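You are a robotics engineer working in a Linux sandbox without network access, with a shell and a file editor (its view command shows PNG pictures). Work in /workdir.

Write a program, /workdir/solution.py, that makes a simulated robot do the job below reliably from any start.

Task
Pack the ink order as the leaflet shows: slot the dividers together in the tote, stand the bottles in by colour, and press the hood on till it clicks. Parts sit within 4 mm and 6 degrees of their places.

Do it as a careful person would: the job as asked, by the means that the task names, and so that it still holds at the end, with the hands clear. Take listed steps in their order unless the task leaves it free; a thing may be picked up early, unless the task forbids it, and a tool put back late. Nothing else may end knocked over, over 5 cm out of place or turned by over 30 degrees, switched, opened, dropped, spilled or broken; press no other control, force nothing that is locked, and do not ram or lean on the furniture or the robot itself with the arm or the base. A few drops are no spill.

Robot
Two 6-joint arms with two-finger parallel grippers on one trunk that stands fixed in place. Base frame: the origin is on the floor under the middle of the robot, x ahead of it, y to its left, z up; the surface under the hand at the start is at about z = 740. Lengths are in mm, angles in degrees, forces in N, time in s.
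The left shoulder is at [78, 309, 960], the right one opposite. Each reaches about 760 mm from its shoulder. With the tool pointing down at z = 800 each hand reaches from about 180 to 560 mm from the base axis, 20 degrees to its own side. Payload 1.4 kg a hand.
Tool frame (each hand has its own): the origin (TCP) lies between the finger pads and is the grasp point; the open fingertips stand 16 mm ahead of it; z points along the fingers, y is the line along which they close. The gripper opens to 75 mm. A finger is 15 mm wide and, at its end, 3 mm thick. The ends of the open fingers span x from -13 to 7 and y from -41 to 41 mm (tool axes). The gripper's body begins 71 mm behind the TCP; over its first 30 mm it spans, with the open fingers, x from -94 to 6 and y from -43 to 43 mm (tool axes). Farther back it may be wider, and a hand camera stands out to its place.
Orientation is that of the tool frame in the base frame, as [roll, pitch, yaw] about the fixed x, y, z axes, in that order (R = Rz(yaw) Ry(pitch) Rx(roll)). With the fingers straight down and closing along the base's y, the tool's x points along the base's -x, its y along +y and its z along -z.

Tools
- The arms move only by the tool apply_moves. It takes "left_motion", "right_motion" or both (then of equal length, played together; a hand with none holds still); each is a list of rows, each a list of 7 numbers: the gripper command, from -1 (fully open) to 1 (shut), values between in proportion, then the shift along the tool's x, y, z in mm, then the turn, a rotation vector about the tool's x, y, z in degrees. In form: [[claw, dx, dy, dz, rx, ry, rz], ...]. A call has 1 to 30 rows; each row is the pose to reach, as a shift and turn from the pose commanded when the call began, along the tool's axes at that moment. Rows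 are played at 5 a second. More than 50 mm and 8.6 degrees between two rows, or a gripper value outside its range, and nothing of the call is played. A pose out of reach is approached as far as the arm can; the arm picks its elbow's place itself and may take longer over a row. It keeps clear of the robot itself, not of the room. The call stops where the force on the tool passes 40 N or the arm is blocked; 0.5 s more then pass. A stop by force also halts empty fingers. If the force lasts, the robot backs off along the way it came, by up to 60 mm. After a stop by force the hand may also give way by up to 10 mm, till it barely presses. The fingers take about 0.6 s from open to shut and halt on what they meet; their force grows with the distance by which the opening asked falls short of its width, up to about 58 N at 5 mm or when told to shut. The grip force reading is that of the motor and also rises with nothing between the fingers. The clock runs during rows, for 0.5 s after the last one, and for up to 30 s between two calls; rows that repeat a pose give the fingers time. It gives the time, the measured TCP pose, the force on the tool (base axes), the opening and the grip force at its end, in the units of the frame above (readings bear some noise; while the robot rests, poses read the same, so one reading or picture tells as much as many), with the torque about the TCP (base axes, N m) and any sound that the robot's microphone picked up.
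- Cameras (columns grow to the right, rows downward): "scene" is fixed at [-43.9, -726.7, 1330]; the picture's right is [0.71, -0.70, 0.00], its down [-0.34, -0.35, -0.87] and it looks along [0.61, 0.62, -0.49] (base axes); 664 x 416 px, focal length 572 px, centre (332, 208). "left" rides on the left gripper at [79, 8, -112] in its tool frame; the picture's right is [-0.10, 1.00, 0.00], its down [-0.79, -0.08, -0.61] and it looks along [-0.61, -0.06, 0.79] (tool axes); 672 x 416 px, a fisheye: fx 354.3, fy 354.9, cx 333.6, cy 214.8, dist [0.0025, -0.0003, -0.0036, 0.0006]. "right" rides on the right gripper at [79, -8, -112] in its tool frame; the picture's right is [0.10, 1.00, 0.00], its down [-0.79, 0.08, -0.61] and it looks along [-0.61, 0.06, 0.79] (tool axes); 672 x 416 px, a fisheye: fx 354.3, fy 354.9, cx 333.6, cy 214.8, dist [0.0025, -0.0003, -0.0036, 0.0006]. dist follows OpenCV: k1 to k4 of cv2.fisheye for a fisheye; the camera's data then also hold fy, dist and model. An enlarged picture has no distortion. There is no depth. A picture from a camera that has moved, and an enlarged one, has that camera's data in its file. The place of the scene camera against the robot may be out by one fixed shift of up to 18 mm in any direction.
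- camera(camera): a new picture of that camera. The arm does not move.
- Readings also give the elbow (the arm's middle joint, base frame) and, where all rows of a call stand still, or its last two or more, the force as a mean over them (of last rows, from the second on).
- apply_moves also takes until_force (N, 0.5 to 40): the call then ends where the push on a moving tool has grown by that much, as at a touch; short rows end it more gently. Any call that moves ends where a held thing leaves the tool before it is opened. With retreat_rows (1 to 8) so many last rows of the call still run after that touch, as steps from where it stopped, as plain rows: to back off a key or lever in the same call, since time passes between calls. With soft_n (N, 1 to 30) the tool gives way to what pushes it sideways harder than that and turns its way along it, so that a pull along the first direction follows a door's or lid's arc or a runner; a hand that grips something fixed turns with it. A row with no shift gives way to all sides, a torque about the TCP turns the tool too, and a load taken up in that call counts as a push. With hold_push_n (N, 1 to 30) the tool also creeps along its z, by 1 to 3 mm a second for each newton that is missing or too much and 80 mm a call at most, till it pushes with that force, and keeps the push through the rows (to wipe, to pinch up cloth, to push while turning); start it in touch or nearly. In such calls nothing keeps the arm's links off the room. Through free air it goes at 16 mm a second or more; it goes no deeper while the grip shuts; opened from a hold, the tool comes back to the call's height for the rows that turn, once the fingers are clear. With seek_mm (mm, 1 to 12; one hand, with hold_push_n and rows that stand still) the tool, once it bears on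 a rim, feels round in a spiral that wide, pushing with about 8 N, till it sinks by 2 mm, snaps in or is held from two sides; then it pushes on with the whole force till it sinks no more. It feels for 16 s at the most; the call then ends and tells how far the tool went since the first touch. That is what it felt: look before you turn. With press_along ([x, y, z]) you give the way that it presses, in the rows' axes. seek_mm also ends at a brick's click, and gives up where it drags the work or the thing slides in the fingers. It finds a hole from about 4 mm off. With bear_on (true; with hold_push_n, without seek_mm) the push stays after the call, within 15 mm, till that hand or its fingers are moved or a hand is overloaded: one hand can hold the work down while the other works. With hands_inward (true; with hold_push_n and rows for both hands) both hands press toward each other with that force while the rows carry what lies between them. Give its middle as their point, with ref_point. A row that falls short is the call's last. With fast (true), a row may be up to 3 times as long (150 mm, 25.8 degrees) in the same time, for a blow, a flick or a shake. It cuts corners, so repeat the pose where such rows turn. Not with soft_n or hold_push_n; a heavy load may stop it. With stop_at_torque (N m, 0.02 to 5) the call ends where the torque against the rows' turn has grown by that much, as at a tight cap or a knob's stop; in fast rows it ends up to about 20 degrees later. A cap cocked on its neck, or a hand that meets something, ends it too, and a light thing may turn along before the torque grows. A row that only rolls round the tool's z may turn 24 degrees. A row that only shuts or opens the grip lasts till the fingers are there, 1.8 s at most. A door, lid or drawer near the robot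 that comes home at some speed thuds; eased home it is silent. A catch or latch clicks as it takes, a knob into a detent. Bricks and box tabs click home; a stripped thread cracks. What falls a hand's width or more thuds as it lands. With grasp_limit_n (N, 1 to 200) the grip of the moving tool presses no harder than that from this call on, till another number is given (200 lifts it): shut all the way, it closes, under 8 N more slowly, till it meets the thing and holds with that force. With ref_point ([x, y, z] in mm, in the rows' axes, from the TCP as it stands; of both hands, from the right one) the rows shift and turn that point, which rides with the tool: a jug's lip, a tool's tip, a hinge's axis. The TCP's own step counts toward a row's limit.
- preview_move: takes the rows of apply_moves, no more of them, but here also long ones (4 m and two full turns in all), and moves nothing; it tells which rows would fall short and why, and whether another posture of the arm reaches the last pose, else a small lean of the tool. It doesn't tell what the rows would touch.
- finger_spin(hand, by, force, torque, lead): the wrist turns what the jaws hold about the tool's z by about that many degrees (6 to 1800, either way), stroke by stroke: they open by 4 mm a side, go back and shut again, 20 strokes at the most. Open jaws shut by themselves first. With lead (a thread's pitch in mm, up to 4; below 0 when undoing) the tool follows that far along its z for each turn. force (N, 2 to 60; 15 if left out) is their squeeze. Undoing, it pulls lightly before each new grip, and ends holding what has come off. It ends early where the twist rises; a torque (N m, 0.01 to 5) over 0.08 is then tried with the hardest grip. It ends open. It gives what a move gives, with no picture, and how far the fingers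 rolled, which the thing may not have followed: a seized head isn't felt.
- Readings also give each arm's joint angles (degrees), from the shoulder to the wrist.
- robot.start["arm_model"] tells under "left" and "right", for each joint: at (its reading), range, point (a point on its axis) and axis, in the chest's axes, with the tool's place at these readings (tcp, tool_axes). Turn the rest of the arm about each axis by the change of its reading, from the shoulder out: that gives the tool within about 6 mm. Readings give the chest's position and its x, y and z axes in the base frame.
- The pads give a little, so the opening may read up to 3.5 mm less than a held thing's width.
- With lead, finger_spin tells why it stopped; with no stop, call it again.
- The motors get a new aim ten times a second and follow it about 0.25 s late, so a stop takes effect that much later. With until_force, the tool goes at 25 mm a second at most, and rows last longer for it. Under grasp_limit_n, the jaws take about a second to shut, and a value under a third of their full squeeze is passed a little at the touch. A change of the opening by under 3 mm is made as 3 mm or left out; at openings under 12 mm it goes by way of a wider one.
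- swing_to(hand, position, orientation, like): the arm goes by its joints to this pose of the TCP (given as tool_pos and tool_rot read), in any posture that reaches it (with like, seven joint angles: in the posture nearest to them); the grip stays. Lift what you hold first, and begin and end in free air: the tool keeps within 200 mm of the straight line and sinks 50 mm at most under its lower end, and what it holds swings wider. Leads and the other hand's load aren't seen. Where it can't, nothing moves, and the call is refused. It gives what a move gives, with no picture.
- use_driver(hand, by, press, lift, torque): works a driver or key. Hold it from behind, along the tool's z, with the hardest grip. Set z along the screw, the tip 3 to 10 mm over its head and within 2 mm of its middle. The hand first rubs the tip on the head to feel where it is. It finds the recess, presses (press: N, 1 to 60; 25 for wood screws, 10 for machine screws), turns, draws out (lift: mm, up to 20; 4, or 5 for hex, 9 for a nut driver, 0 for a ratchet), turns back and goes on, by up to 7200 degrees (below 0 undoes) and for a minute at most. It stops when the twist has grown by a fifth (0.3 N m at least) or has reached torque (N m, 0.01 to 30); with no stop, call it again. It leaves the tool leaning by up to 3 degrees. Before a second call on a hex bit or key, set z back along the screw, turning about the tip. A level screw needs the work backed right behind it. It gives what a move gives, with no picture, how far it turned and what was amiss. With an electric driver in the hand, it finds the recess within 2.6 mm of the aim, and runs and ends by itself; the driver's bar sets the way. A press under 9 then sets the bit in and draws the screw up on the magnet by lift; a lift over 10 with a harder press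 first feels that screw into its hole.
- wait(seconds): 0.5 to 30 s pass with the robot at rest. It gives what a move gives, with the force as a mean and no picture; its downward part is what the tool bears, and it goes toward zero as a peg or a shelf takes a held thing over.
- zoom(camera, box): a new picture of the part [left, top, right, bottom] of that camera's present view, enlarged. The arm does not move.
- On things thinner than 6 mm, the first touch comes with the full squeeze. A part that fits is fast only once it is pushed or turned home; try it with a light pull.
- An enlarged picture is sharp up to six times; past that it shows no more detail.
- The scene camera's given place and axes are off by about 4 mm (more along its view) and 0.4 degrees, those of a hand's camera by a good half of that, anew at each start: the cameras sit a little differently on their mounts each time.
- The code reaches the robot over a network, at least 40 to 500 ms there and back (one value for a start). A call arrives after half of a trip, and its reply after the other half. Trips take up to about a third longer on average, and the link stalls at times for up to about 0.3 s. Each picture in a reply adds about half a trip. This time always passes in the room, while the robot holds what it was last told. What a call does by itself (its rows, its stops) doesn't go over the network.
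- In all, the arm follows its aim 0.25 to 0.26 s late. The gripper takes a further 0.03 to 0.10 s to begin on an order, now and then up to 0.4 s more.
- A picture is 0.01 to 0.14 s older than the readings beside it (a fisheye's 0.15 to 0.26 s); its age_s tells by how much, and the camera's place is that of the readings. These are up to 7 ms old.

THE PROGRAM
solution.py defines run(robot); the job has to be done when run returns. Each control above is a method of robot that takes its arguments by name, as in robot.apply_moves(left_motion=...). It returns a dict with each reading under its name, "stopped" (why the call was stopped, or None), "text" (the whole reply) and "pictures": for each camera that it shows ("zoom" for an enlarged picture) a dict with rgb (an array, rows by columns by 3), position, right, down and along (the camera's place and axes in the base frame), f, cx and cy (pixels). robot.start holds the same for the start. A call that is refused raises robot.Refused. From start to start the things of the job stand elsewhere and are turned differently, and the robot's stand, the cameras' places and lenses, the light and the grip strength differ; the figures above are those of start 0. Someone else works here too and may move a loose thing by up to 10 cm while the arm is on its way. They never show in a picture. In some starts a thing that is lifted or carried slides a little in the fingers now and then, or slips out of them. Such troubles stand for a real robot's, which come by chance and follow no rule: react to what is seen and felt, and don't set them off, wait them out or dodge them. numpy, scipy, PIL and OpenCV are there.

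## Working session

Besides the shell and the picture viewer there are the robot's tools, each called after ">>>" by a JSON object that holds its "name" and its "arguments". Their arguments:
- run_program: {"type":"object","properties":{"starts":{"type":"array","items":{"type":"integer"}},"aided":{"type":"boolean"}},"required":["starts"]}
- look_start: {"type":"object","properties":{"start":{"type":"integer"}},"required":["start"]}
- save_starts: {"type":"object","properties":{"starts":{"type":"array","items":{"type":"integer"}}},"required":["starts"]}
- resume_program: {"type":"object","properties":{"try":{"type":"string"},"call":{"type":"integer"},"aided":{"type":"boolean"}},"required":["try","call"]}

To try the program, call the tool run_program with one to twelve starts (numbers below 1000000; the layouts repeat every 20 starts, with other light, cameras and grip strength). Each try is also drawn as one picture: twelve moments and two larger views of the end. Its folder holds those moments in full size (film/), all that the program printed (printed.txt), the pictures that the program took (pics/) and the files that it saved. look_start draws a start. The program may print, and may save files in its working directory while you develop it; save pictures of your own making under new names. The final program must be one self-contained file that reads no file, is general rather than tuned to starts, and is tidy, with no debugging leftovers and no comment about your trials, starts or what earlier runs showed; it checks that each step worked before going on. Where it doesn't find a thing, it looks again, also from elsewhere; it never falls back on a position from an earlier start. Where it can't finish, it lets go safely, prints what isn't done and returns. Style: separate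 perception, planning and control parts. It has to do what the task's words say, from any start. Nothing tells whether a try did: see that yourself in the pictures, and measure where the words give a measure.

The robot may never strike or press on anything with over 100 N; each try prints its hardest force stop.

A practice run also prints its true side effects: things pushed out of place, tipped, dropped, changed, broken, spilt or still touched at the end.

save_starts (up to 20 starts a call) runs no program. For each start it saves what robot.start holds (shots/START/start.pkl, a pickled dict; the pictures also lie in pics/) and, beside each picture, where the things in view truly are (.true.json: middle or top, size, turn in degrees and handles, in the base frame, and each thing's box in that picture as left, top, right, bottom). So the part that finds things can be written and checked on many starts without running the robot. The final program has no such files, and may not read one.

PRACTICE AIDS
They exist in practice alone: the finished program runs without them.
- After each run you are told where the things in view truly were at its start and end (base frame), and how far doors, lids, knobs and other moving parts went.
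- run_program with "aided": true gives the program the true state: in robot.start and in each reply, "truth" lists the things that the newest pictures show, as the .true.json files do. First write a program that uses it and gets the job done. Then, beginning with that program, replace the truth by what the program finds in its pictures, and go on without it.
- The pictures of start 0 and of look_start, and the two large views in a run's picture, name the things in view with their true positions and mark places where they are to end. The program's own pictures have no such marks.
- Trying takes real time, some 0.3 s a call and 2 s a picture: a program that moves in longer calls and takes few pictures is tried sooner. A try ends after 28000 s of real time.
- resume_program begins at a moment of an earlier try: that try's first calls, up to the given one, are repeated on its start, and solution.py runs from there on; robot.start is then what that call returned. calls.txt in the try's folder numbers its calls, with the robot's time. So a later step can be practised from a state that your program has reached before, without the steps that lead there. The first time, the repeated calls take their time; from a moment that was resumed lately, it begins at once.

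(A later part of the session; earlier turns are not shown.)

```bash
cd /workdir; cat src/70_job.py
```

```text
# =============================================================================
# Control: the job, step by step.
# =============================================================================

# Places for the left hand, as position, heading and lean; the right one takes their mirror images.
# These are relative to the tote's foot:
TOTE_VIEWS = [([-65, 115, 240], -20, 20), ([-120, 60, 250], -15, 25), ([-70, 190, 250], -45, 30)]
RACK_VIEWS = [([-55, 260, 240], 0, 20), ([-110, 330, 250], -10, 20), ([-100, 200, 250], 20, 25)]
WATCH = {LONG: ([-160, 130, 200], -35, 45), SHORT: ([-70, 225, 235], -60, 50)}
HOOD_WATCH = [([-160, 130, 250], -35, 45), ([-70, 225, 250], -60, 50)]
# and these are in the base frame:
PARKED = ([370, 340, 990], 0, 10)
ASIDE = ([330, 480, 1000], 20, 10)
HOOD_VIEWS = [([480, 450, 980], 15, 20), ([380, 430, 1000], 10, 12), ([440, 300, 1000], 0, 18),
              ([400, 520, 1000], 30, 15)]
BOTTLE_VIEWS = [([410, 340, 1000], 0, 14), ([520, 340, 985], 0, 22), ([440, 450, 1000], -25, 20),
                ([440, 200, 1000], 15, 20), ([310, 320, 1000], 0, 5), ([400, 450, 1000], 30, 15),
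                ([340, 120, 1000], -25, 10)]
HOVER = 6.0             # the height over a gate from which a thing is aimed
CLEAR = TABLE + 125     # the height over which nothing stands
ATTEMPTS = 12


class Job:
    def __init__(self, robot):
        calibration = Calibration({side: Linkage(robot.start, side) for side in ("left", "right")})
        self.hands = self.left, self.right = [Hand(robot, side, calibration) for side in ("left", "right")]
        self.left.partner, self.right.partner = self.right, self.left
        self.scene = Scene(calibration, {"left": self.left, "right": self.right})
        self.tote = self.scene.tote
        self.setbacks = 0           # how often the present step has failed
        self.plan = None            # the transfer that it last took in hand

    # ---- moving about ----

    def travel(self, hand, tool, pivot=(0, 0, 0)):
        hand.reset_aim()
        joints, _ = within_reach(hand, tool, apply(tool, pivot))
        if joints is None:
            raise Failure(f"the {hand.side} hand cannot reach there")
        if np.abs(joints - hand.joints).max() > 2 and hand.follow(free_path(self.scene, hand, joints)):
            raise Failure(f"the {hand.side} hand met something on its way")

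    def stand(self, hand, place, origin=(0, 0, 0)):
        (x, y, z), heading, lean = place
        side = 1 if hand is self.left else -1
        self.travel(hand, pose(np.add(origin, [x, side * y, z]), tool_rotation(side * heading, lean)))

    def stand_by_tote(self, hand, place):
        self.stand(hand, place, self.tote.frame[:3, 3])

    def rise(self, hand, height, pivot=(0, 0, 0)):
        if hand.follow(straight_path(hand, shifted(hand.frame, height * UP), pivot=pivot)):
            raise Failure(f"the {hand.side} hand was held back")

    def get_clear(self, hand):
        """Lift a hand, with what it holds, over everything."""
        points = apply(hand.frame, np.vstack(hand_probes(hand.opening)))
        if hand.load:
            points = np.vstack([points, apply(hand.load.frame, hand.load.hull.corners)])
        if points[:, 2].min() < CLEAR:
            self.rise(hand, CLEAR + 10 - points[:, 2].min())

    def steer(self, hand, locate, goal, tolerances, rounds):
        """Creep until the tool is at goal(), which locate() brings up to date.  Tells whether it is."""
        for attempt in range(rounds + 1):
            locate()

            def miss(joints):
                return offset(goal(), hand.tool_at(joints)) / tolerances

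            if np.abs(miss(hand.joints)).max() <= 1:
                return True
            if attempt == rounds or not hand.creep(miss):
                return False

    # ---- gripping ----

    def poise(self, plan, distance):
        plan.thing.move_to(plan.source, plan.thing.holder)
        plan.hand.claw = 1 - 2 * plan.opening / FULL_OPENING
        self.travel(plan.hand, plan.poised(distance))

    def grasp(self, plan):
        hand, thing = plan.hand, plan.thing
        hand.set_opening(0)
        if not max(thing.width - 3.5, 1) < hand.opening < thing.width + 1.5:
            hand.set_opening(plan.opening)
            self.scene.misses.append(plan.poised(0))
            if thing.colour in BOTTLES:
                self.scene.forget(thing)
            raise Failure(f"the fingers did not close on the {thing.name}")
        thing.move_to(thing.frame, hand)
        hand.load, hand.gripped, self.plan = thing, thing.place, plan
        hand.trail.unsettle(0.25)

    def release(self, hand, opening, holder):
        hand.load.move_to(hand.load.frame, holder)
        hand.load = None
        hand.set_opening(opening)
        hand.trail.unsettle(0.25)

    def set_down(self, hand, goal):
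        """Set the load down on the table."""
        load = hand.load
        tool = goal @ inverse(load.place)
        self.travel(hand, shifted(tool, 30 * UP), load.place[:3, 3])
        self.see_held(hand)
        tool = goal @ inverse(load.place)
        hand.follow(straight_path(hand, shifted(tool, 20 * UP), shifted(tool, -5 * UP), step=3.0), touching=True)
        self.release(hand, load.width + 14, None)
        load.move_to(shifted(load.frame, (goal[2, 3] - load.frame[2, 3]) * UP))
        self.get_clear(hand)

    def let_go(self):
        """Set down what the hands hold."""
        for hand in self.hands:
            if hand.load:
                self.stand(hand.partner, PARKED)
                self.set_down(hand, plan_set_down(self.scene, hand))

    # ---- putting things in their places ----

    def height_over(self, thing, gate):
        return apply(thing.frame, gate.key)[2] - apply(self.tote.frame @ gate.goal, gate.key)[2]

    def enter(self, hand, locate, gate):
        """Lower the load through a gate.  Tells whether it went in.

        Only the shoulder moves on the way in, so the place where the load will cross the
        gate's level is known beforehand; the other joints set that place while it hovers.
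        """
        load, patience, pushes = hand.load, 0, 0
        for _ in range(24):
            rider, target = load.place @ pose(gate.key), self.tote.frame @ gate.goal @ pose(gate.key)
            level, height = target[2, 3], self.height_over(load, gate)

            def miss(joints):
                errors = offset(target, hand.tool_at(hand.lowered(joints, rider, level)) @ rider)
                errors[2] = (hand.tool_at(joints) @ rider)[2, 3] - level - HOVER
                return errors / gate.tolerances

            def lower(to):
                hand.step(hand.lowered(hand.joints, rider, level + to) - hand.joints, touching=height < 2 or to < 0)

            aligned = np.abs(np.delete(miss(hand.joints), 2)).max() <= 1 + 0.1 * patience
            if height < gate.passed:
                return True
            if height < 2 and (pushes >= 2 or not pushes and not aligned):
                lower(HOVER + 2)
                patience, pushes = 0, 0
            elif (height < 2 or aligned and height < 3 * HOVER or patience >= 6
                  or not hand.creep(miss, touching=gate.passed > 0)):
                lower(gate.aim)
                pushes += 1
            else:
                patience, pushes = patience + 1, 0
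            locate()
        return False

    def feel_through(self, hand, locate, gate):
        """Lead the load along a gate's way; the soft wrist lets it slide along what it meets."""
        tools = [self.tote.frame @ frame @ inverse(hand.load.place) for frame in gate.way]
        hand.follow(straight_path(hand, *tools, step=2.5), touching=True)
        locate()
        return self.height_over(hand.load, gate) < gate.passed

    def hover(self, hand, gate, height):
        """Carry the load to some height over a gate."""
        self.travel(hand, shifted(self.tote.frame @ gate.goal, height * UP) @ inverse(hand.load.place),
                    apply(hand.load.place, gate.key))

    def insert(self, hand, locate, gates):
        """Pass the load through its gates, beginning anew where one is missed."""
        for _ in range(4):
            locate()
            if all((self.feel_through if gate.way else self.enter)(hand, locate, gate) for gate in gates):
                return
            start = shifted(self.tote.frame @ gates[0].goal, 2 * HOVER * UP)
            hand.follow(straight_path(hand, start @ inverse(hand.load.place)), touching=True)
        raise Failure(f"the {hand.load.name} did not go in")

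    def sink(self, hand, goal, level_at, end_at):
        """Take the load down in line with a pose, from one height over it to another."""
        frame = self.tote.frame @ goal
        level_at = min(level_at, hand.load.frame[2, 3] - frame[2, 3])
        tools = [shifted(frame, height * UP) @ inverse(hand.load.place) for height in (level_at, end_at)]
        hand.follow(straight_path(hand, *tools, step=4.0), touching=True)

    def seated(self, frame, seat):
        errors = offset(self.tote.frame @ seat, frame)
        return np.abs(errors[:2]).max() < 4 and errors[2] < 2 and np.abs(errors[3:5]).max() < 3.5

    def bear_down(self, posts, most):
        """Press with the fingertips of (hand, pose) pairs, by turns and up to a force each.  Tells of a click."""
        for hand, tool in posts:
            hand.follow(straight_path(hand, shifted(tool, -4 * UP), step=3.0), touching=True)
            hand.heard = ""
        clicked = False
        for force, (hand, tool) in itertools.product(np.arange(6, most + 1, 4), posts):
            sunk = (apply(hand.frame, FINGERTIP) - apply(tool, FINGERTIP)) * UP
            stopped = hand.push(hand.joints_for(shifted(tool, sunk))[0], force)
            clicked = "snap" in hand.heard or "click" in hand.heard
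            if clicked or stopped:
                break
        for hand, _ in posts:
            hand.push(hand.joints, 0)
        for hand, _ in posts:
            self.rise(hand, 45)
        return clicked

    # ---- finding things ----

    def look_for(self, name, hand, find, places, origin=(0, 0, 0)):
        for place in places:
            self.stand(hand, place, origin)
            if find(hand, hand.look()):
                return
        raise Failure(f"the {name} was not found")

    def survey(self):
        """Find the tote with each hand's camera, and then the other things."""
        def find_tote(hand, view):
            self.scene.fix_on_fingers(hand, view)
            return self.scene.fix_on_tote(hand, view, 0.48)

        self.look_for("tote", self.right, find_tote, TOTE_VIEWS, self.tote.frame[:3, 3])
        self.survey_bottles()
        self.stand_by_tote(self.right, WATCH[LONG])
        self.scene.fix_on_tote(self.right, self.right.look())
        self.look_for("tote", self.left, find_tote, TOTE_VIEWS, self.tote.frame[:3, 3])
        self.look_for("rack", self.left, self.scene.find_rack, RACK_VIEWS, self.tote.frame[:3, 3])
        self.look_for("hood", self.left, self.scene.find_hood, HOOD_VIEWS)

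    def survey_bottles(self):
        """Look over the table until as many bottles of each colour are known as there are cells."""
        for place in BOTTLE_VIEWS:
            self.stand(self.right, place)
            view = self.right.look()
            self.scene.fix_on_tote(self.right, view)
            self.scene.find_bottles(self.right, view, toppled=self.setbacks > 0)
            if self.scene.all_found():
                return

    def inspect_cells(self):
        """Look into the tote, from several sides if a bottle is missing."""
        self.stand(self.left, PARKED)
        for place in TOTE_VIEWS:
            self.stand_by_tote(self.right, place)
            view = self.right.look()
            if self.scene.fix_on_tote(self.right, view):
                self.scene.find_packed(self.right, view)
                if not self.scene.missing_colours():
                    return

    def watch(self, watcher, thing, guesses=None):
        """Measure a thing against the tote, both in one picture."""
        points = np.vstack([apply(t.frame, t.body.corners) for t in (self.tote, thing)])
        for own in ([3, 3, 3, 1.5, 1.5, 1.5], [8, 8, 8, 5, 5, 3]):
            view = watcher.look(points)
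            if self.scene.fix_on_tote(watcher, view, loose=thing) and self.scene.measure(
                    watcher, view, thing, own, 0.25, guesses, 0 if guesses else 4):
                return thing.frame
        raise Failure(f"the {thing.name} could not be seen at the tote")

    def see_held(self, hand):
        """Measure the tote, and a held bottle, in the hand's own picture."""
        view = hand.look()
        self.scene.fix_on_tote(hand, view)
        if hand.load.colour in BOTTLES:
            self.scene.measure_held(hand, view)

    # ---- dividers ----

    def take_divider(self, plan):
        hand, scene = plan.hand, self.scene

        def locate():
            if not scene.measure(hand, hand.look(), plan.thing.holder or plan.thing, [2, 2, 1, 0.3, 0.3, 1]):
                raise Failure(f"the {plan.thing.name} is not where it was")

        self.poise(plan, 55)
        self.steer(hand, locate, partial(plan.poised, 34), [4, 2, 4, 2, 2, 2], 3)
        self.steer(hand, locate, partial(plan.poised, 0), [2.5, 1.5, 2.5, 1.2, 1.5, 1.2], 3)
        self.grasp(plan)
        self.rise(hand, 35)

    def set_divider(self, plan, seat, length):
        hand, watcher, divider = plan.hand, plan.hand.partner, plan.thing
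        _, _, height, roll, _, _ = offset(self.tote.frame @ seat, plan.goal)
        gates, locate = divider_gates(seat, length, roll), partial(self.watch, watcher, divider)
        self.hover(hand, gates[0], 3 * HOVER)
        self.see_held(hand)
        self.stand_by_tote(watcher, WATCH[length])
        self.insert(hand, locate, gates)
        goal = shifted(seat, height * UP)
        for overshoot in (3, 7, 12) if height < 40 else ():
            self.sink(hand, goal, TOTE_RIM - TOTE_FLOOR - 20 - height, -overshoot)
            if self.seated(locate(), goal):
                break
        if abs(roll) > 5:
            self.right_up(hand, seat)
        else:
            self.release(hand, DIVIDER_OPENING, self.tote)
        self.rise(hand, max(45 - height, 30))

    def right_up(self, hand, seat):
        """Let a leaning divider go, and push it upright with the finger that it leans on."""
        across = (self.tote.frame @ seat)[:3, 1]
        gap = across @ ((self.tote.frame @ seat)[:3, 3] - hand.frame[:3, 3])
        self.release(hand, 12, self.tote)
        beyond = shifted(hand.frame, (gap + 4.5 * np.sign(gap)) * across)
        hand.follow(straight_path(hand, beyond, step=2.0), touching=True)

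    def settle(self, divider, watcher, seat, length):
        """See that a divider stands on the tote's floor; push it down if it does not."""
        for _ in range(4):
            self.stand_by_tote(watcher, WATCH[length])
            guesses = [shifted(self.tote.frame @ seat, height * UP) for height in range(0, 50, 9)]
            if self.seated(self.watch(watcher, divider, guesses + [divider.frame]), seat):
                divider.place = seat
                return
            raised = np.sign(divider.frame[2, 0]) * (abs(divider.frame[2, 0]) > 0.03)
            along = 68 * raised or (20 if length == LONG else 0)
            hand, tool = plan_press(self.scene, self.hands, apply(divider.frame, [along, 0, DIVIDER_HEIGHT]))
            self.stand(hand.partner, PARKED)
            hand.claw = 1.0
            self.travel(hand, shifted(tool, 25 * UP))
            self.steer(hand, lambda: self.scene.fix_on_tote(hand, hand.look()), lambda: shifted(tool, 6 * UP),
                       [1.5, 1.5, 3, 3, 3, 3], 4)
            self.bear_down([(hand, tool)], 10)
            self.stand(watcher.partner, PARKED)
        raise Failure(f"the {divider.name} does not stand on the tote's floor")

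    def trace_divider(self, divider, seat, length):
        """A divider that has slipped is in its guides in the tote, or back in the rack."""
        self.stand(self.left, PARKED)
        self.stand_by_tote(self.right, WATCH[length])
        view = self.right.look()
        self.scene.fix_on_tote(self.right, view)
        guesses = [shifted(self.tote.frame @ seat, height * UP) for height in range(0, 50, 9)]
        if self.scene.measure(self.right, view, divider, [3, 3, 4, 3, 3, 2], 0.45, guesses, 0):
            divider.move_to(divider.frame, self.tote)
            self.scene.add(divider)
        else:
            divider.move_to(self.plan.source, self.scene.rack)

    def fetch_divider(self, seat, length):
        scene = self.scene
        if self.setbacks:
            self.stand(self.right, PARKED)
            self.look_for("rack", self.left, scene.find_rack, RACK_VIEWS, self.tote.frame[:3, 3])
        waiting = [d for d in scene.dividers if d.holder is scene.rack and d.body is DIVIDERS[length]]
        plan = plan_divider(scene, waiting, seat, length)
        if plan.hand is None:
            raise Failure("no way was found to put a divider in")
        if plan.hand is self.right:
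            self.stand(self.left, ASIDE)
        else:
            self.stand_by_tote(self.right, WATCH[length])
        self.take_divider(plan)

    def pack_divider(self, seat, length):
        if self.plan and self.plan.thing.holder is None:
            self.trace_divider(self.plan.thing, seat, length)
        if not self.plan or self.plan.thing.holder is self.scene.rack:
            self.fetch_divider(seat, length)
        plan = self.plan
        if (self.tote.frame @ seat)[:3, 0] @ plan.goal[:3, 0] < 0:
            seat = seat @ upright([0, 0, 0], 180)
        if plan.hand.load:
            self.set_divider(plan, seat, length)
        self.settle(plan.thing, plan.hand.partner, seat, length)

    # ---- bottles ----

    def take_bottle(self, plan):
        hand, bottle, scene = plan.hand, plan.thing, self.scene
        bottle.width = 2 * (BOTTLE_RADIUS if plan.opening == WIDE_OPENING else CAP_RADIUS)

        def locate(strict=True):
            view = hand.look()
            if bottle.holder is self.tote:
                scene.fix_on_tote(hand, view)
            elif scene.measure(hand, view, bottle, [1, 4, 4, 3, 0.3, 0.1] if is_lying(bottle.frame)
                               else [3, 3, 1, 0.3, 0.3, 0.1], 0.35):
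                plan.keep_turn(plan.grip[:3, 3])
            elif strict:
                scene.forget(bottle)
                raise Failure(f"the {bottle.name} is not where it was")

        self.stand(hand.partner, PARKED)
        self.poise(plan, 45)
        self.steer(hand, locate, partial(plan.poised, 40), [9, 9, 12, 4, 4, 4], 2)
        hand.follow(straight_path(hand, plan.poised(28), plan.poised(0)))
        self.steer(hand, partial(locate, strict=False), partial(plan.poised, 0), [3, 2.5, 2.5, 2, 2.5, 4], 3)
        self.grasp(plan)

    def move_bottle(self, plan):
        hand, goal = plan.hand, inverse(self.tote.frame) @ plan.goal
        self.take_bottle(plan)
        self.rise(hand, BOTTLE_HEIGHT + 15, hand.load.place[:3, 3])
        if np.all(np.abs(goal[:2, 3]) < TOTE_INSIDE):
            gate = mouth_gate(upright(nearest_cell(goal), yaw_of(goal)))
            self.hover(hand, gate, 42)
            self.insert(hand, partial(self.see_held, hand), [gate])
            self.set_bottle(hand)
        else:
            self.set_down(hand, plan.goal)

    def set_bottle(self, hand):
        """Stand a held bottle in the middle of the cell that it is in, and measure where it has come to stand."""
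        bottle = hand.load
        place = inverse(self.tote.frame) @ bottle.frame
        seat = upright(nearest_cell(place), yaw_of(place))
        self.sink(hand, seat, 55, HOVER + 2)
        self.insert(hand, partial(self.see_held, hand), [floor_gate(seat)])
        self.release(hand, BOTTLE_OPENING - 4, self.tote)
        bottle.place = seat
        self.rise(hand, 45)
        view = hand.look()
        if self.scene.fix_on_tote(hand, view, loose=bottle):
            self.scene.measure_packed(hand, view, bottle)

    def centre_bottles(self):
        """Set anew the bottles that stand off the middle of their cells."""
        for bottle in self.scene.bottles():
            while self.scene.is_off_centre(bottle):
                bottle.corrections += 1
                plan = plan_centring(self.scene, bottle)
                if plan.hand:
                    self.take_bottle(plan)
                    self.rise(plan.hand, 2 * HOVER)
                    self.set_bottle(plan.hand)

    def next_bottle_move(self, colour):
        """A bottle that is wrong in the tote comes first, then one that stands, then one that lies."""
        scene = self.scene
        waiting = sorted((bottle for bottle in scene.bottles([colour]) if not scene.is_packed(bottle)),
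                         key=lambda bottle: -bottle.sightings)
        standing = [bottle for bottle in waiting if not is_lying(bottle.frame)]
        standing = [bottle for bottle in standing if bottle.holder is self.tote][:1] or standing
        cells = [cell for cell in CELLS[colour] if scene.bottle_in(cell) in (None, *standing)]
        plans = itertools.chain((plan_bottle(scene, standing, cells) for _ in standing[:1]),
                                (plan_raising(scene, bottle) for bottle in waiting if is_lying(bottle.frame)),
                                (plan_clearing(scene, bottle) for bottle in waiting))
        plan = next((plan for plan in plans if plan.hand), None)
        if plan is None:
            raise Failure(f"no way was found to put a {COLOUR_NAMES[colour]} bottle in" if waiting
                          else f"a {COLOUR_NAMES[colour]} bottle was not found")
        return plan

    def pack_bottles(self, colour):
        def complete():
            return sum(map(self.scene.is_packed, self.scene.bottles([colour]))) == len(CELLS[colour])

        self.let_go()
        self.stand(self.left, PARKED)
        self.survey_bottles()
        if self.setbacks:
            self.inspect_cells()
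        for _ in range(14):
            if complete():
                self.inspect_cells()
                self.centre_bottles()
                if complete():
                    return
            self.move_bottle(self.next_bottle_move(colour))
            self.centre_bottles()
        raise Failure(f"the {COLOUR_NAMES[colour]} bottles are not all in their cells")

    # ---- hood ----

    def take_hood(self, plan):
        hand, hood = plan.hand, plan.thing

        def locate():
            if not self.scene.measure(hand, hand.look(), hood, [3, 3, 1, 0.3, 0.3, 1], 0.25, body=HANDLE):
                raise Failure("the hood is not where it was")
            plan.keep_turn(np.subtract(HANDLE_CENTRE, [HANDLE_SIZE[0], 0, 0]))

        self.poise(plan, 60)
        self.steer(hand, locate, partial(plan.poised, 52), [8, 5, 8, 3, 3, 3], 2)
        hand.follow(straight_path(hand, plan.poised(30), plan.poised(2)))
        self.steer(hand, lambda: None, partial(plan.poised, 0), [2, 3, 3, 2, 2, 2], 3)
        self.grasp(plan)
        self.rise(hand, max(CLEAR - 15 - hood.frame[2, 3], 40))

    def fetch_hood(self):
        self.stand(self.right, PARKED)
        if self.scene.hood.holder is None:
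            self.look_for("hood", self.left, self.scene.find_hood, HOOD_VIEWS)
        plan = plan_hood(self.scene)
        if plan.hand is None:
            raise Failure("no way was found to put the hood on")
        self.stand(plan.hand.partner, PARKED)
        self.take_hood(plan)

    def set_hood(self, plan):
        hand, watcher, hood = plan.hand, plan.hand.partner, plan.thing
        seat = inverse(self.tote.frame) @ plan.goal

        def room(gates):
            frames = np.array([gates[0].goal, *gates[1].way])
            return hand.joints_for(self.tote.frame @ frames @ inverse(hood.place))[1].min()

        ways = sorted((hood_gates(seat, corner) for corner in itertools.product((-1, 1), repeat=2)), key=room)
        gates = ways[-1 - self.setbacks % 2]
        self.hover(hand, gates[0], 65)
        for place in HOOD_WATCH:
            self.stand_by_tote(watcher, place)
            self.watch(watcher, hood)
        self.hover(hand, gates[0], 3 * HOVER)
        self.insert(hand, partial(self.watch, watcher, hood), gates)
        self.release(hand, HOOD_OPENING, self.tote)
        self.rise(hand, 45)

    def hood_sits(self):
        """Whether the hood rests level on the tote's flange, by the mean of two views."""
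        hood, errors = self.scene.hood, []
        self.stand(self.left, PARKED)
        for place in HOOD_WATCH[::-1]:
            self.stand_by_tote(self.right, place)
            errors.append(offset(self.tote.frame, self.watch(self.right, hood))[:3] - HOOD_SEAT[:3, 3])
        return np.abs(np.mean(errors, 0)).max() < 4 and angle_between(hood.frame[:3, 2], UP) < 3.5

    def press_hood(self):
        """Both hands press on the hood's top, one at each end."""
        self.stand(self.right, PARKED)
        posts = []
        for hand, y in ((self.left, 78), (self.right, -78)):
            point = apply(self.tote.frame, [0, y, TOTE_FLANGE + HOOD_SIZE[2]])
            posts.append(plan_press(self.scene, [hand], point, [(hand_body(0), tool) for _, tool in posts]))
            hand.claw = 1.0
            self.travel(hand, shifted(posts[-1][1], 30 * UP))
        if not self.bear_down(posts, 22):
            raise Failure("the hood did not click")

    def close_tote(self):
        hood = self.scene.hood
        if hood.holder is None or hood.holder is self.tote and not self.hood_sits():
            self.fetch_hood()
        if hood.holder in self.hands:
            self.set_hood(self.plan)
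            if not self.hood_sits():
                raise Failure("the hood does not sit on the tote")
        self.press_hood()

    # ---- the whole ----

    def steps(self):
        return [("finding the things", self.survey),
                *[(f"divider {number}", partial(self.pack_divider, *seat))
                  for number, seat in enumerate(DIVIDER_SEATS, 1)],
                *[(f"the {name} bottles", partial(self.pack_bottles, colour)) for colour, name in COLOUR_NAMES.items()],
                ("the hood", self.close_tote)]

    def persist(self, name, step):
        """Do a step; where it fails, lift the hands clear and take it up again.  Tells whether it was done."""
        self.plan = None
        for self.setbacks in range(ATTEMPTS):
            try:
                for hand in self.hands if self.setbacks else ():
                    self.get_clear(hand)
                step()
                return True
            except Failure as failure:
                print(f"Setback with {name}: {failure}.")
                if isinstance(failure, Slipped):
                    self.scene.forget(failure.thing)
        return False

    def withdraw(self):
        for hand in self.hands:
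            self.get_clear(hand)
        self.let_go()
        for hand in self.hands:
            self.stand(hand, PARKED)


def run(robot):
    job = Job(robot)
    steps = job.steps()
    while steps and job.persist(*steps[0]):
        steps.pop(0)
    job.persist("withdrawing", job.withdraw)
    print("Not done: " + ", ".join(name for name, _ in steps) + "." if steps else "The order is packed.")
```

```bash
cd /workdir; cat src/50_planning.py
```

```text
# =============================================================================
# Planning: grasps, clearances and paths.
# =============================================================================

AMPLE = 30.0            # a clearance beyond which more makes no difference
FINGER_CREDIT = 9.0     # the fingers may come this much closer to things than the rest of the hand
RELAY_COST = 45.0       # of setting a bottle down on its way
MISS_COST = 40.0        # of a grasp like one that has failed
BOTTLE_HANDS = {"right": 0, "left": 8}      # the cost of using each hand for a bottle
DIVIDER_OPENING, BOTTLE_OPENING, NARROW_OPENING, WIDE_OPENING, HOOD_OPENING = 18.0, 44.0, 38.0, 58.0, 36.0
TRUNK_FRONT = 200.0     # the tool stays ahead of this
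# Changes of the joints that arch a path upward and tuck it in toward the shoulder, the smallest first.
DETOURS = sorted((np.array([0, -arch - tuck, 1.8 * tuck, -0.8 * tuck, 0, 0])
                  for tuck in (0, 6, 12, 20, 30) for arch in (0, 2, 4, 7, 10, 14)), key=lambda change: -change[1])


def obstacles(scene, *apart):
    """What a hand must keep clear of, as (body, pose) pairs."""
    placed = [(thing.hull, thing.frame) for thing in scene.things if thing not in apart]
    return placed + [(LEAFLET_HULL, scene.tote.frame), (TRUNK_HULL, np.eye(4))]


def partner_body(hand):
    return hand_body(hand.partner.opening, 10), hand.partner.frame


def clearance(frames, points, placed):
    """For each pose, the least distance of the points that ride on it from the table and the bodies."""
    frames = np.asarray(frames)
    cloud = (points @ frames[:, :3, :3].transpose(0, 2, 1) + frames[:, None, :3, 3]).reshape(-1, 3)
    least = np.minimum(cloud[:, 2] - TABLE, AMPLE)
    for body, frame in placed:
        local = apply(inverse(frame), cloud)
        near = np.all((local > body.corners.min(0) - AMPLE) & (local < body.corners.max(0) + AMPLE), 1)
        if near.any():
            least[near] = np.minimum(least[near], body.clearance(local[near]))
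    return least.reshape(len(frames), -1).min(1)


def hand_clearance(tools, opening, placed):
    fingers, rest = hand_probes(opening)
    return np.minimum(clearance(tools, fingers, placed) + FINGER_CREDIT, clearance(tools, rest, placed))


def within_reach(hand, tool, pivot, most=40):
    """The joints for a pose, tipped toward the robot about a pivot if it is out of reach, and that tip."""
    outward = unit((tool[:3, 3] - hand.linkage.points[0]) * [1, 1, 0])
    tips = np.arange(0, most + 0.1, 0.5)
    joints, room = hand.joints_for([turned_about(tool, pivot, tip * np.cross(outward, UP)) for tip in tips])
    first = np.flatnonzero(room >= 1)
    return (joints[first[0]], tips[first[0]]) if len(first) else (None, np.inf)


def straight_path(hand, *goals, pivot=(0, 0, 0), step=10.0):
    """Joints along straight lines of the tool; pivot is in the tool frame."""
    tools = []
    for start, goal in zip((hand.frame, *goals), goals):
        change = offset(start, goal)
        count = int(max(np.linalg.norm(change[:3]), 3 * np.linalg.norm(change[3:])) / step) + 1
        tools += [nudge(start, change * share) for share in np.arange(1, count + 1) / count]
    path = [within_reach(hand, tool, apply(tool, pivot))[0] for tool in tools]
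    if any(joints is None for joints in path):
        raise Failure(f"the {hand.side} hand cannot reach there")


def free_path(scene, hand, goal_joints):
    """Joints from here to the goal, by the least detour that clears the things."""
    start, load = hand.joints, hand.load
    placed = obstacles(scene, load) + [partner_body(hand)]
    change = offset(hand.frame, hand.tool_at(goal_joints))
    count = int(max(np.linalg.norm(change[:3]) / 18, np.linalg.norm(change[3:]) / 3.5,
                    np.abs(goal_joints - start).max() / 4)) + 3
    share = np.linspace(0, 1, count + 1)
    progress = (1 - np.cos(np.pi * share)) / 2
    best = (-np.inf, None)
    direct = start + np.outer(progress, goal_joints - start)
    high = hand.joints_for(pose([400, hand.linkage.points[0, 1], TABLE + 280], tool_rotation(0, 20)))[0]
    upward = [(high - direct) * [0, 1, 1, 1, 1, 0] * part for part in (0.4, 0.7, 1)]
    for detour in DETOURS + upward:
        path = direct + np.minimum(1, 1.3 * np.sin(np.pi * share))[:, None] * detour
        if hand.linkage.room(path).min() < min(hand.linkage.room(direct).min(), 0):
            continue
        tools = np.array([hand.tool_at(joints) for joints in path])
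        gaps = np.minimum(hand_clearance(tools, hand.opening, placed), tools[:, 0, 3] - TRUNK_FRONT)
        if load is not None:
            gaps = np.minimum(gaps, clearance(tools @ load.place, surface_points(load.hull), placed))
        wanted = np.minimum(22, np.minimum(gaps[0] - 2 + 90 * progress, gaps[-1] - 2 + 90 * (1 - progress)))
        shortfall = np.min(gaps - wanted)
        if shortfall >= 0:
            return path[1:]
        if shortfall > best[0]:
            best = (shortfall, path[1:])
    if best[0] < -16:
        raise Failure(f"the {hand.side} hand has no free way")
    return best[1]


def surface_points(body):
    return np.vstack([body.corners, Body.outline(body, None, 15.0)[0]])


@dataclass
class End:
    """Where a thing is taken from or put: the poses that will do, each with its cost."""
    thing: object
    options: list
    top: float              # the hand must also reach the thing with its origin at this height
    others: tuple = ()      # obstacles besides the things


@dataclass
class Transfer:
    """One hand's way of taking a thing from where it is to a goal."""
    cost: float = np.inf
    hand: object = None
    thing: object = None
    source: np.ndarray = None   # the thing's pose, among those that look the same
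    grip: np.ndarray = None     # the tool's pose in the thing's frame
    goal: np.ndarray = None
    opening: float = 0.0

    def poised(self, distance):
        """The tool's pose some way short of its grip on the thing."""
        tool = self.thing.frame @ self.grip
        return shifted(tool, distance * unit(UP - tool[:3, 1] * tool[2, 1]))

    def keep_turn(self, anchor):
        """Of the thing's newly measured pose, keep only where one of its points is."""
        shift = apply(self.thing.frame, anchor) - apply(self.source, anchor)
        self.thing.move_to(shifted(self.source, shift), self.thing.holder)


def alike(frame, yaws, cost=0.0):
    return [(nudge(frame, [0, 0, 0, 0, 0, yaw]), cost) for yaw in yaws]


def rate_end(scene, hand, end, grips, opening):
    """For each grip the cost of the best option, by the room to move and to things, and that option."""
    frames, costs = (np.array(column) for column in zip(*end.options))
    tools = frames[:, None] @ np.array([grip for grip, _ in grips])
    raised = tools.copy()
    raised[..., 2, 3] += end.top - frames[:, None, 2, 3]
    joints, room = hand.joints_for(tools)
    room = np.minimum(room, hand.joints_for(raised)[1])
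    gaps = np.zeros_like(room)
    if (room >= 1).any():
        gaps[room >= 1] = hand_clearance(tools[room >= 1], opening, [*obstacles(scene, end.thing), *end.others])
    misses = sum(np.abs((tools - missed) / [0.25, 0.25, 0.25, 25]).max((2, 3)) < 1 for missed in scene.misses)
    costs = (costs[:, None] + MISS_COST * misses + np.where(gaps < 5, np.inf, 0.35 * np.maximum(24 - gaps, 0) ** 2)
             + 0.15 * np.maximum(22 - room, 0) ** 2
             + 0.04 * np.abs(joints[..., 5]) + 0.1 * np.abs(joints[..., 4] - 90))
    return costs.min(0), frames[costs.argmin(0)]


def plan_transfers(scene, hand_costs, sources, goals, grips, opening):
    """For each source and each goal the cheapest transfer; the grips come with their costs."""
    table = [[Transfer() for _ in goals] for _ in sources]
    for side, hand_cost in hand_costs.items():
        hand = scene.hands[side]
        rated = [[rate_end(scene, hand, end, grips, opening) for end in ends] for ends in (sources, goals)]
        for (i, (taking, taken)), (j, (putting, put)) in itertools.product(*map(enumerate, rated)):
            costs = hand_cost + taking + putting + [cost for _, cost in grips]
            k = costs.argmin()
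            if costs[k] < table[i][j].cost:
                table[i][j] = Transfer(costs[k], hand, sources[i].thing, taken[k], grips[k][0], put[k], opening)
    return table


def cheapest(*rows):
    return min(itertools.chain(*rows), key=lambda transfer: transfer.cost, default=Transfer())


def plan_route(scene, sources, stops, goals, hold, *relay_holds):
    """A bottle's transfer to a goal, or first to a stop on the table if that is better.

    A hold is a list of grips and the opening for them.
    """
    transfers = partial(plan_transfers, scene, BOTTLE_HANDS)
    direct = cheapest(*transfers(sources, goals, *hold))
    if direct.cost < RELAY_COST + 40:
        return direct
    onward = [cheapest(row).cost + RELAY_COST for row in transfers(stops, goals, *hold)]
    return cheapest([direct], *([replace(first, cost=first.cost + rest) for first, rest in zip(row, onward)]
                                for way in (hold, *relay_holds) for row in transfers(sources, stops, *way)))


def free_spots(scene, radius, *apart):
    """Places on the table with nothing within a radius."""
    spots = np.array([(x, y, TABLE) for x in range(360, 561, 50) for y in range(-476, 477, 56)], float)
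    gaps = [body.clearance(apply(inverse(frame), spots + 10 * UP)) for body, frame in obstacles(scene, *apart)]
    return spots[np.min(gaps, 0) > radius]


def plan_set_down(scene, hand):
    """A pose on the table for what a hand holds."""
    load = hand.load
    spots = free_spots(scene, np.linalg.norm(load.hull.corners[:, :2], axis=1).max() + 25, load)
    frames = [lying(spot + BOTTLE_RADIUS * UP, heading) @ upright([0, 0, -50], side) for spot in spots
              for heading in range(0, 360, 30) for side in (0, 180)] if load.colour in BOTTLES else []
    options = [(frame, 500) for frame in frames] + [option for spot in spots for option in alike(
        pose(spot), range(0, 360, 15), 0.1 * np.linalg.norm(spot - load.middle))]
    if options:
        costs, goals = rate_end(scene, hand, End(load, options, TABLE + 50), [(inverse(load.place), 0)], hand.opening)
        if np.isfinite(costs[0]):
            return goals[0]
    raise Failure(f"there is no place to set the {load.name} down")


def plan_divider(scene, dividers, seat, length):
    """A divider is gripped on its top edge between the slots, by fingers that lean along it.

    Far away it may be let go once it is in its guides, and go in leaning toward the robot.
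    """
    spots = {LONG: {-85: 12, -70: 9, -25: 0, -12: 3, 0: 8, 12: 3, 25: 0}, SHORT: {-60: 11, -50: 9, -3: 0}}[length]
    grips = [(pose([x, 0, DIVIDER_HEIGHT - 10], tool_rotation(0, lean)), cost + 0.5 * abs(lean - 20))
             for x, cost in spots.items() for lean in np.arange(5, 71, 2.5)]
    endings = [(0, 0, 0), (18, 0, 20), (34, 0, 30)]
    if length == LONG:
        endings += [(42, 0, 36)] + [(45, s * roll, 36 + 5 * roll) for roll in (4, 8, 10, 12) for s in (-1, 1)]
    options = [(frame @ pose([0, 0, height], turn([roll, 0, 0])), cost) for height, roll, cost in endings
               for frame, _ in alike(scene.tote.frame @ seat, (0, 180))]
    goal = End(None, options, TABLE + (TOTE_RIM if length == LONG else DIVIDER_TOP) + 5)
    sources = [End(divider, alike(divider.frame, (0, 180)), divider.frame[2, 3] + 20) for divider in dividers]
    return cheapest(*plan_transfers(scene, {"left": 0, "right": 25}, sources, [goal], grips, DIVIDER_OPENING))


def standing_end(bottle, position, yaws=range(-90, 91, 10)):
    in_tote = position[2] > TABLE + TOTE_FLOOR / 2 and (bottle is None or bottle.holder is not None)
    return End(bottle, alike(pose(position), yaws), TABLE + (DIVIDER_TOP + 10 if in_tote else 20))


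def lying_end(bottle, middle, headings):
    options = [(lying(middle, heading) @ upright(-BOTTLE_HULL.middle, side + roll), 0.01 * roll ** 2)
               for heading in headings for side in (0, 180) for roll in range(-36, 37, 12)]
    return End(bottle, options, middle[2] + 40)


CAP_GRIPS = [(pose(CAP_CENTRE + 3 * UP, tool_rotation(0, lean)), 0.025 * (lean - 20) ** 2)
             for lean in np.arange(10, 61, 2.5)]
SIDE_GRIPS = [(pose(CAP_CENTRE, tool_rotation(0, lean)) @ pose([0, 0, -7]), 0.1 * abs(lean - 60))
              for lean in (*range(-65, -34, 5), *range(35, 126, 5))]
BODY_GRIPS = [(pose([0, 0, z], tool_rotation(0, lean)) @ pose([0, 0, -6]), 40 + 0.2 * abs(lean - 110) + abs(z - 36))
              for z in (12, 36) for lean in range(70, 156, 7)]


def plan_bottle(scene, bottles, cells):
    """The next move of a standing bottle, toward the cell that is hardest to reach."""
    sources = [standing_end(bottle, bottle.frame[:3, 3]) for bottle in bottles]
    goals = [standing_end(None, apply(scene.tote.frame, cell)) for cell in cells]
    for goal in goals:
        goal.thing = next((bottle for bottle in bottles if bottle.holder is scene.tote), None)
    table = plan_transfers(scene, BOTTLE_HANDS, sources, goals, CAP_GRIPS, BOTTLE_OPENING)
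    hardest = np.argmax([cheapest(column).cost for column in zip(*table)])
    stops = [standing_end(None, spot) for spot in free_spots(scene, BOTTLE_RADIUS + 28)]
    return plan_route(scene, sources, stops, [goals[hardest]], (CAP_GRIPS, BOTTLE_OPENING))


def plan_centring(scene, bottle):
    """A grip on a bottle that stays in its cell."""
    end = standing_end(bottle, bottle.frame[:3, 3])
    return cheapest(*plan_transfers(scene, BOTTLE_HANDS, [end], [end], CAP_GRIPS, BOTTLE_OPENING))


def plan_raising(scene, bottle):
    """A lying bottle is gripped across its cap and stood up, or first laid down where that can be done."""
    heading = np.degrees(np.arctan2(bottle.frame[1, 2], bottle.frame[0, 2]))
    goals = [replace(standing_end(None, spot, range(-180, 180, 15)), thing=bottle)
             for spot in free_spots(scene, BOTTLE_RADIUS + 28, bottle)]
    stops = [lying_end(bottle, spot + BOTTLE_RADIUS * UP, [way])
             for spot in free_spots(scene, BOTTLE_HEIGHT / 2 + 25, bottle)[:14] for way in range(-90, 91, 45)]
    return plan_route(scene, [lying_end(bottle, bottle.middle, [heading])], stops, goals,
                      (SIDE_GRIPS, NARROW_OPENING), (BODY_GRIPS, WIDE_OPENING))


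def plan_clearing(scene, bottle):
    """Take the nearest standing bottle that can be moved away from one that cannot be got at."""
    def distance(position):
        return np.linalg.norm(position[:2] - apply(bottle.frame, CAP_CENTRE)[:2])

    near = sorted((other for other in scene.bottles() if other.holder is None and other is not bottle
                   and not is_lying(other.frame) and distance(other.middle) < 170), key=lambda b: distance(b.middle))
    goals = [standing_end(None, spot) for spot in free_spots(scene, BOTTLE_RADIUS + 28) if distance(spot) > 190]
    sources = [standing_end(other, other.frame[:3, 3]) for other in near]
    table = plan_transfers(scene, BOTTLE_HANDS, sources, goals, CAP_GRIPS, BOTTLE_OPENING)
    return next((plan for plan in map(cheapest, table) if plan.hand), Transfer())


def plan_hood(scene):
    """The hood is gripped across its handle, by fingers that lean along it."""
    grips = [(pose([x, 0, HOOD_SIZE[2] + 18], tool_rotation(0, lean)), 0.4 * abs(x) + 0.5 * abs(lean - 15))
             for x in (0, -10, -18) for lean in np.arange(5, 76, 2.5)]
    source = End(scene.hood, alike(scene.hood.frame, (0, 180)), scene.hood.frame[2, 3] + 30)
    goal = End(scene.hood, alike(scene.tote.frame @ HOOD_SEAT, (0, 180)), TABLE + TOTE_FLOOR + BOTTLE_HEIGHT + 14)
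    return cheapest(*plan_transfers(scene, {"left": 0, "right": 8}, [source], [goal], grips, HOOD_OPENING))


def plan_press(scene, hands, point, others=()):
    """One of the hands, and its pose with the shut fingertips on a point."""
    grips = [(pose(rotation=tool_rotation(0, lean)) @ pose(-FINGERTIP), abs(lean - 10.0))
             for lean in np.arange(5, 51, 2.5)]
    end = End(None, alike(pose(point + 10 * UP), np.arange(-60, 61, 5)), point[2] + 25, others)
    best = cheapest(*plan_transfers(scene, {hand.side: 0 for hand in hands}, [end], [end], grips, 0))
    if best.hand is None:
        raise Failure("no hand can press there")
    return best.hand, shifted(best.goal @ best.grip, -10 * UP)


@dataclass
class Gate:
    """A level that a point of a thing has to pass on its way in; poses are in the tote's frame."""
    key: list               # that point, in the thing's frame
    goal: np.ndarray        # the thing's pose as it passes
    tolerances: list = ()   # of its shift and turn about the point; the third is for the hovering height
    way: list = ()          # or else the poses by which it feels its way through
    aim: float = -7.0       # the height to go for
    passed: float = -2.0    # the height that counts as through


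def divider_gates(seat, length, roll):
    """A divider goes in with its front raised and a little ahead, is drawn back to the wall, and is levelled."""
    end = length / 2

    def tipped(along, ahead, level, tip):
        lifted = seat @ pose([ahead + along, 0, level - TOTE_FLOOR], turn([roll, 0, 0]) @ turn([0, -tip, 0]))
        return lifted @ pose([-along, 0, 0])

    if length == LONG:
        first = Gate([-end, 0, 0], tipped(-end, 3, TOTE_RIM, 4), [2, 1.5, 3, 2, 1.3, 0.9])
        stations = [(-4, 3, 3.2), (-3, -7, 0.5) if abs(roll) > 5 else (-3, -12, 1)]
    else:
        first = Gate([0, 0, 0], tipped(0, 4.5, DIVIDER_TOP, 5.5), [2.5, 1.5, 3, 1.5, 2, 1.5])
        stations = [(4, 4, 5), (-4, 2, 4.5), (-3, -14, 2)]
    way = [tipped(end, ahead, TOTE_RIM + level, tip) for ahead, level, tip in stations]
    return [first, Gate([end, 0, 0], tipped(end, 0, TOTE_RIM, 0), way=way)]


def mouth_gate(seat):
    return Gate([0, 0, 0], shifted(seat, DIVIDER_HEIGHT * UP), [1.1, 1.1, 3, 2, 2, 30])


def floor_gate(seat):
    return Gate([0, 0, 0], seat, [1.0, 1.0, 4, 1.2, 1.2, 30], aim=-1.0, passed=3.0)


def hood_gates(seat, corner):
    """The hood goes on with one corner lowered and a little outside, is drawn against the tote, and is levelled."""
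    outward = np.array([*corner, 0])
    key = outward * [TOTE_OUTSIDE[1], TOTE_OUTSIDE[0], 0]

    def tipped(outside, level, share):
        shift = outside * outward + (level + TOTE_RIM - TOTE_FLANGE) * UP
        return seat @ pose(key + shift, turn(share * np.cross(UP, outward * [4.7, 6.7, 0]))) @ pose(-key)

    stations = [(4.5, -12, 1), (-3.5, -13, 1), (-3, -13.5, 0.35), (-1.5, -14, 0)]
    return [Gate(key, tipped(4.5, 0, 1), [2.5, 2.5, 3, 1.5, 1.5, 1.2]),
            Gate(-key, tipped(0, 0, 0), way=[tipped(*station) for station in stations], passed=-6.0)]
```

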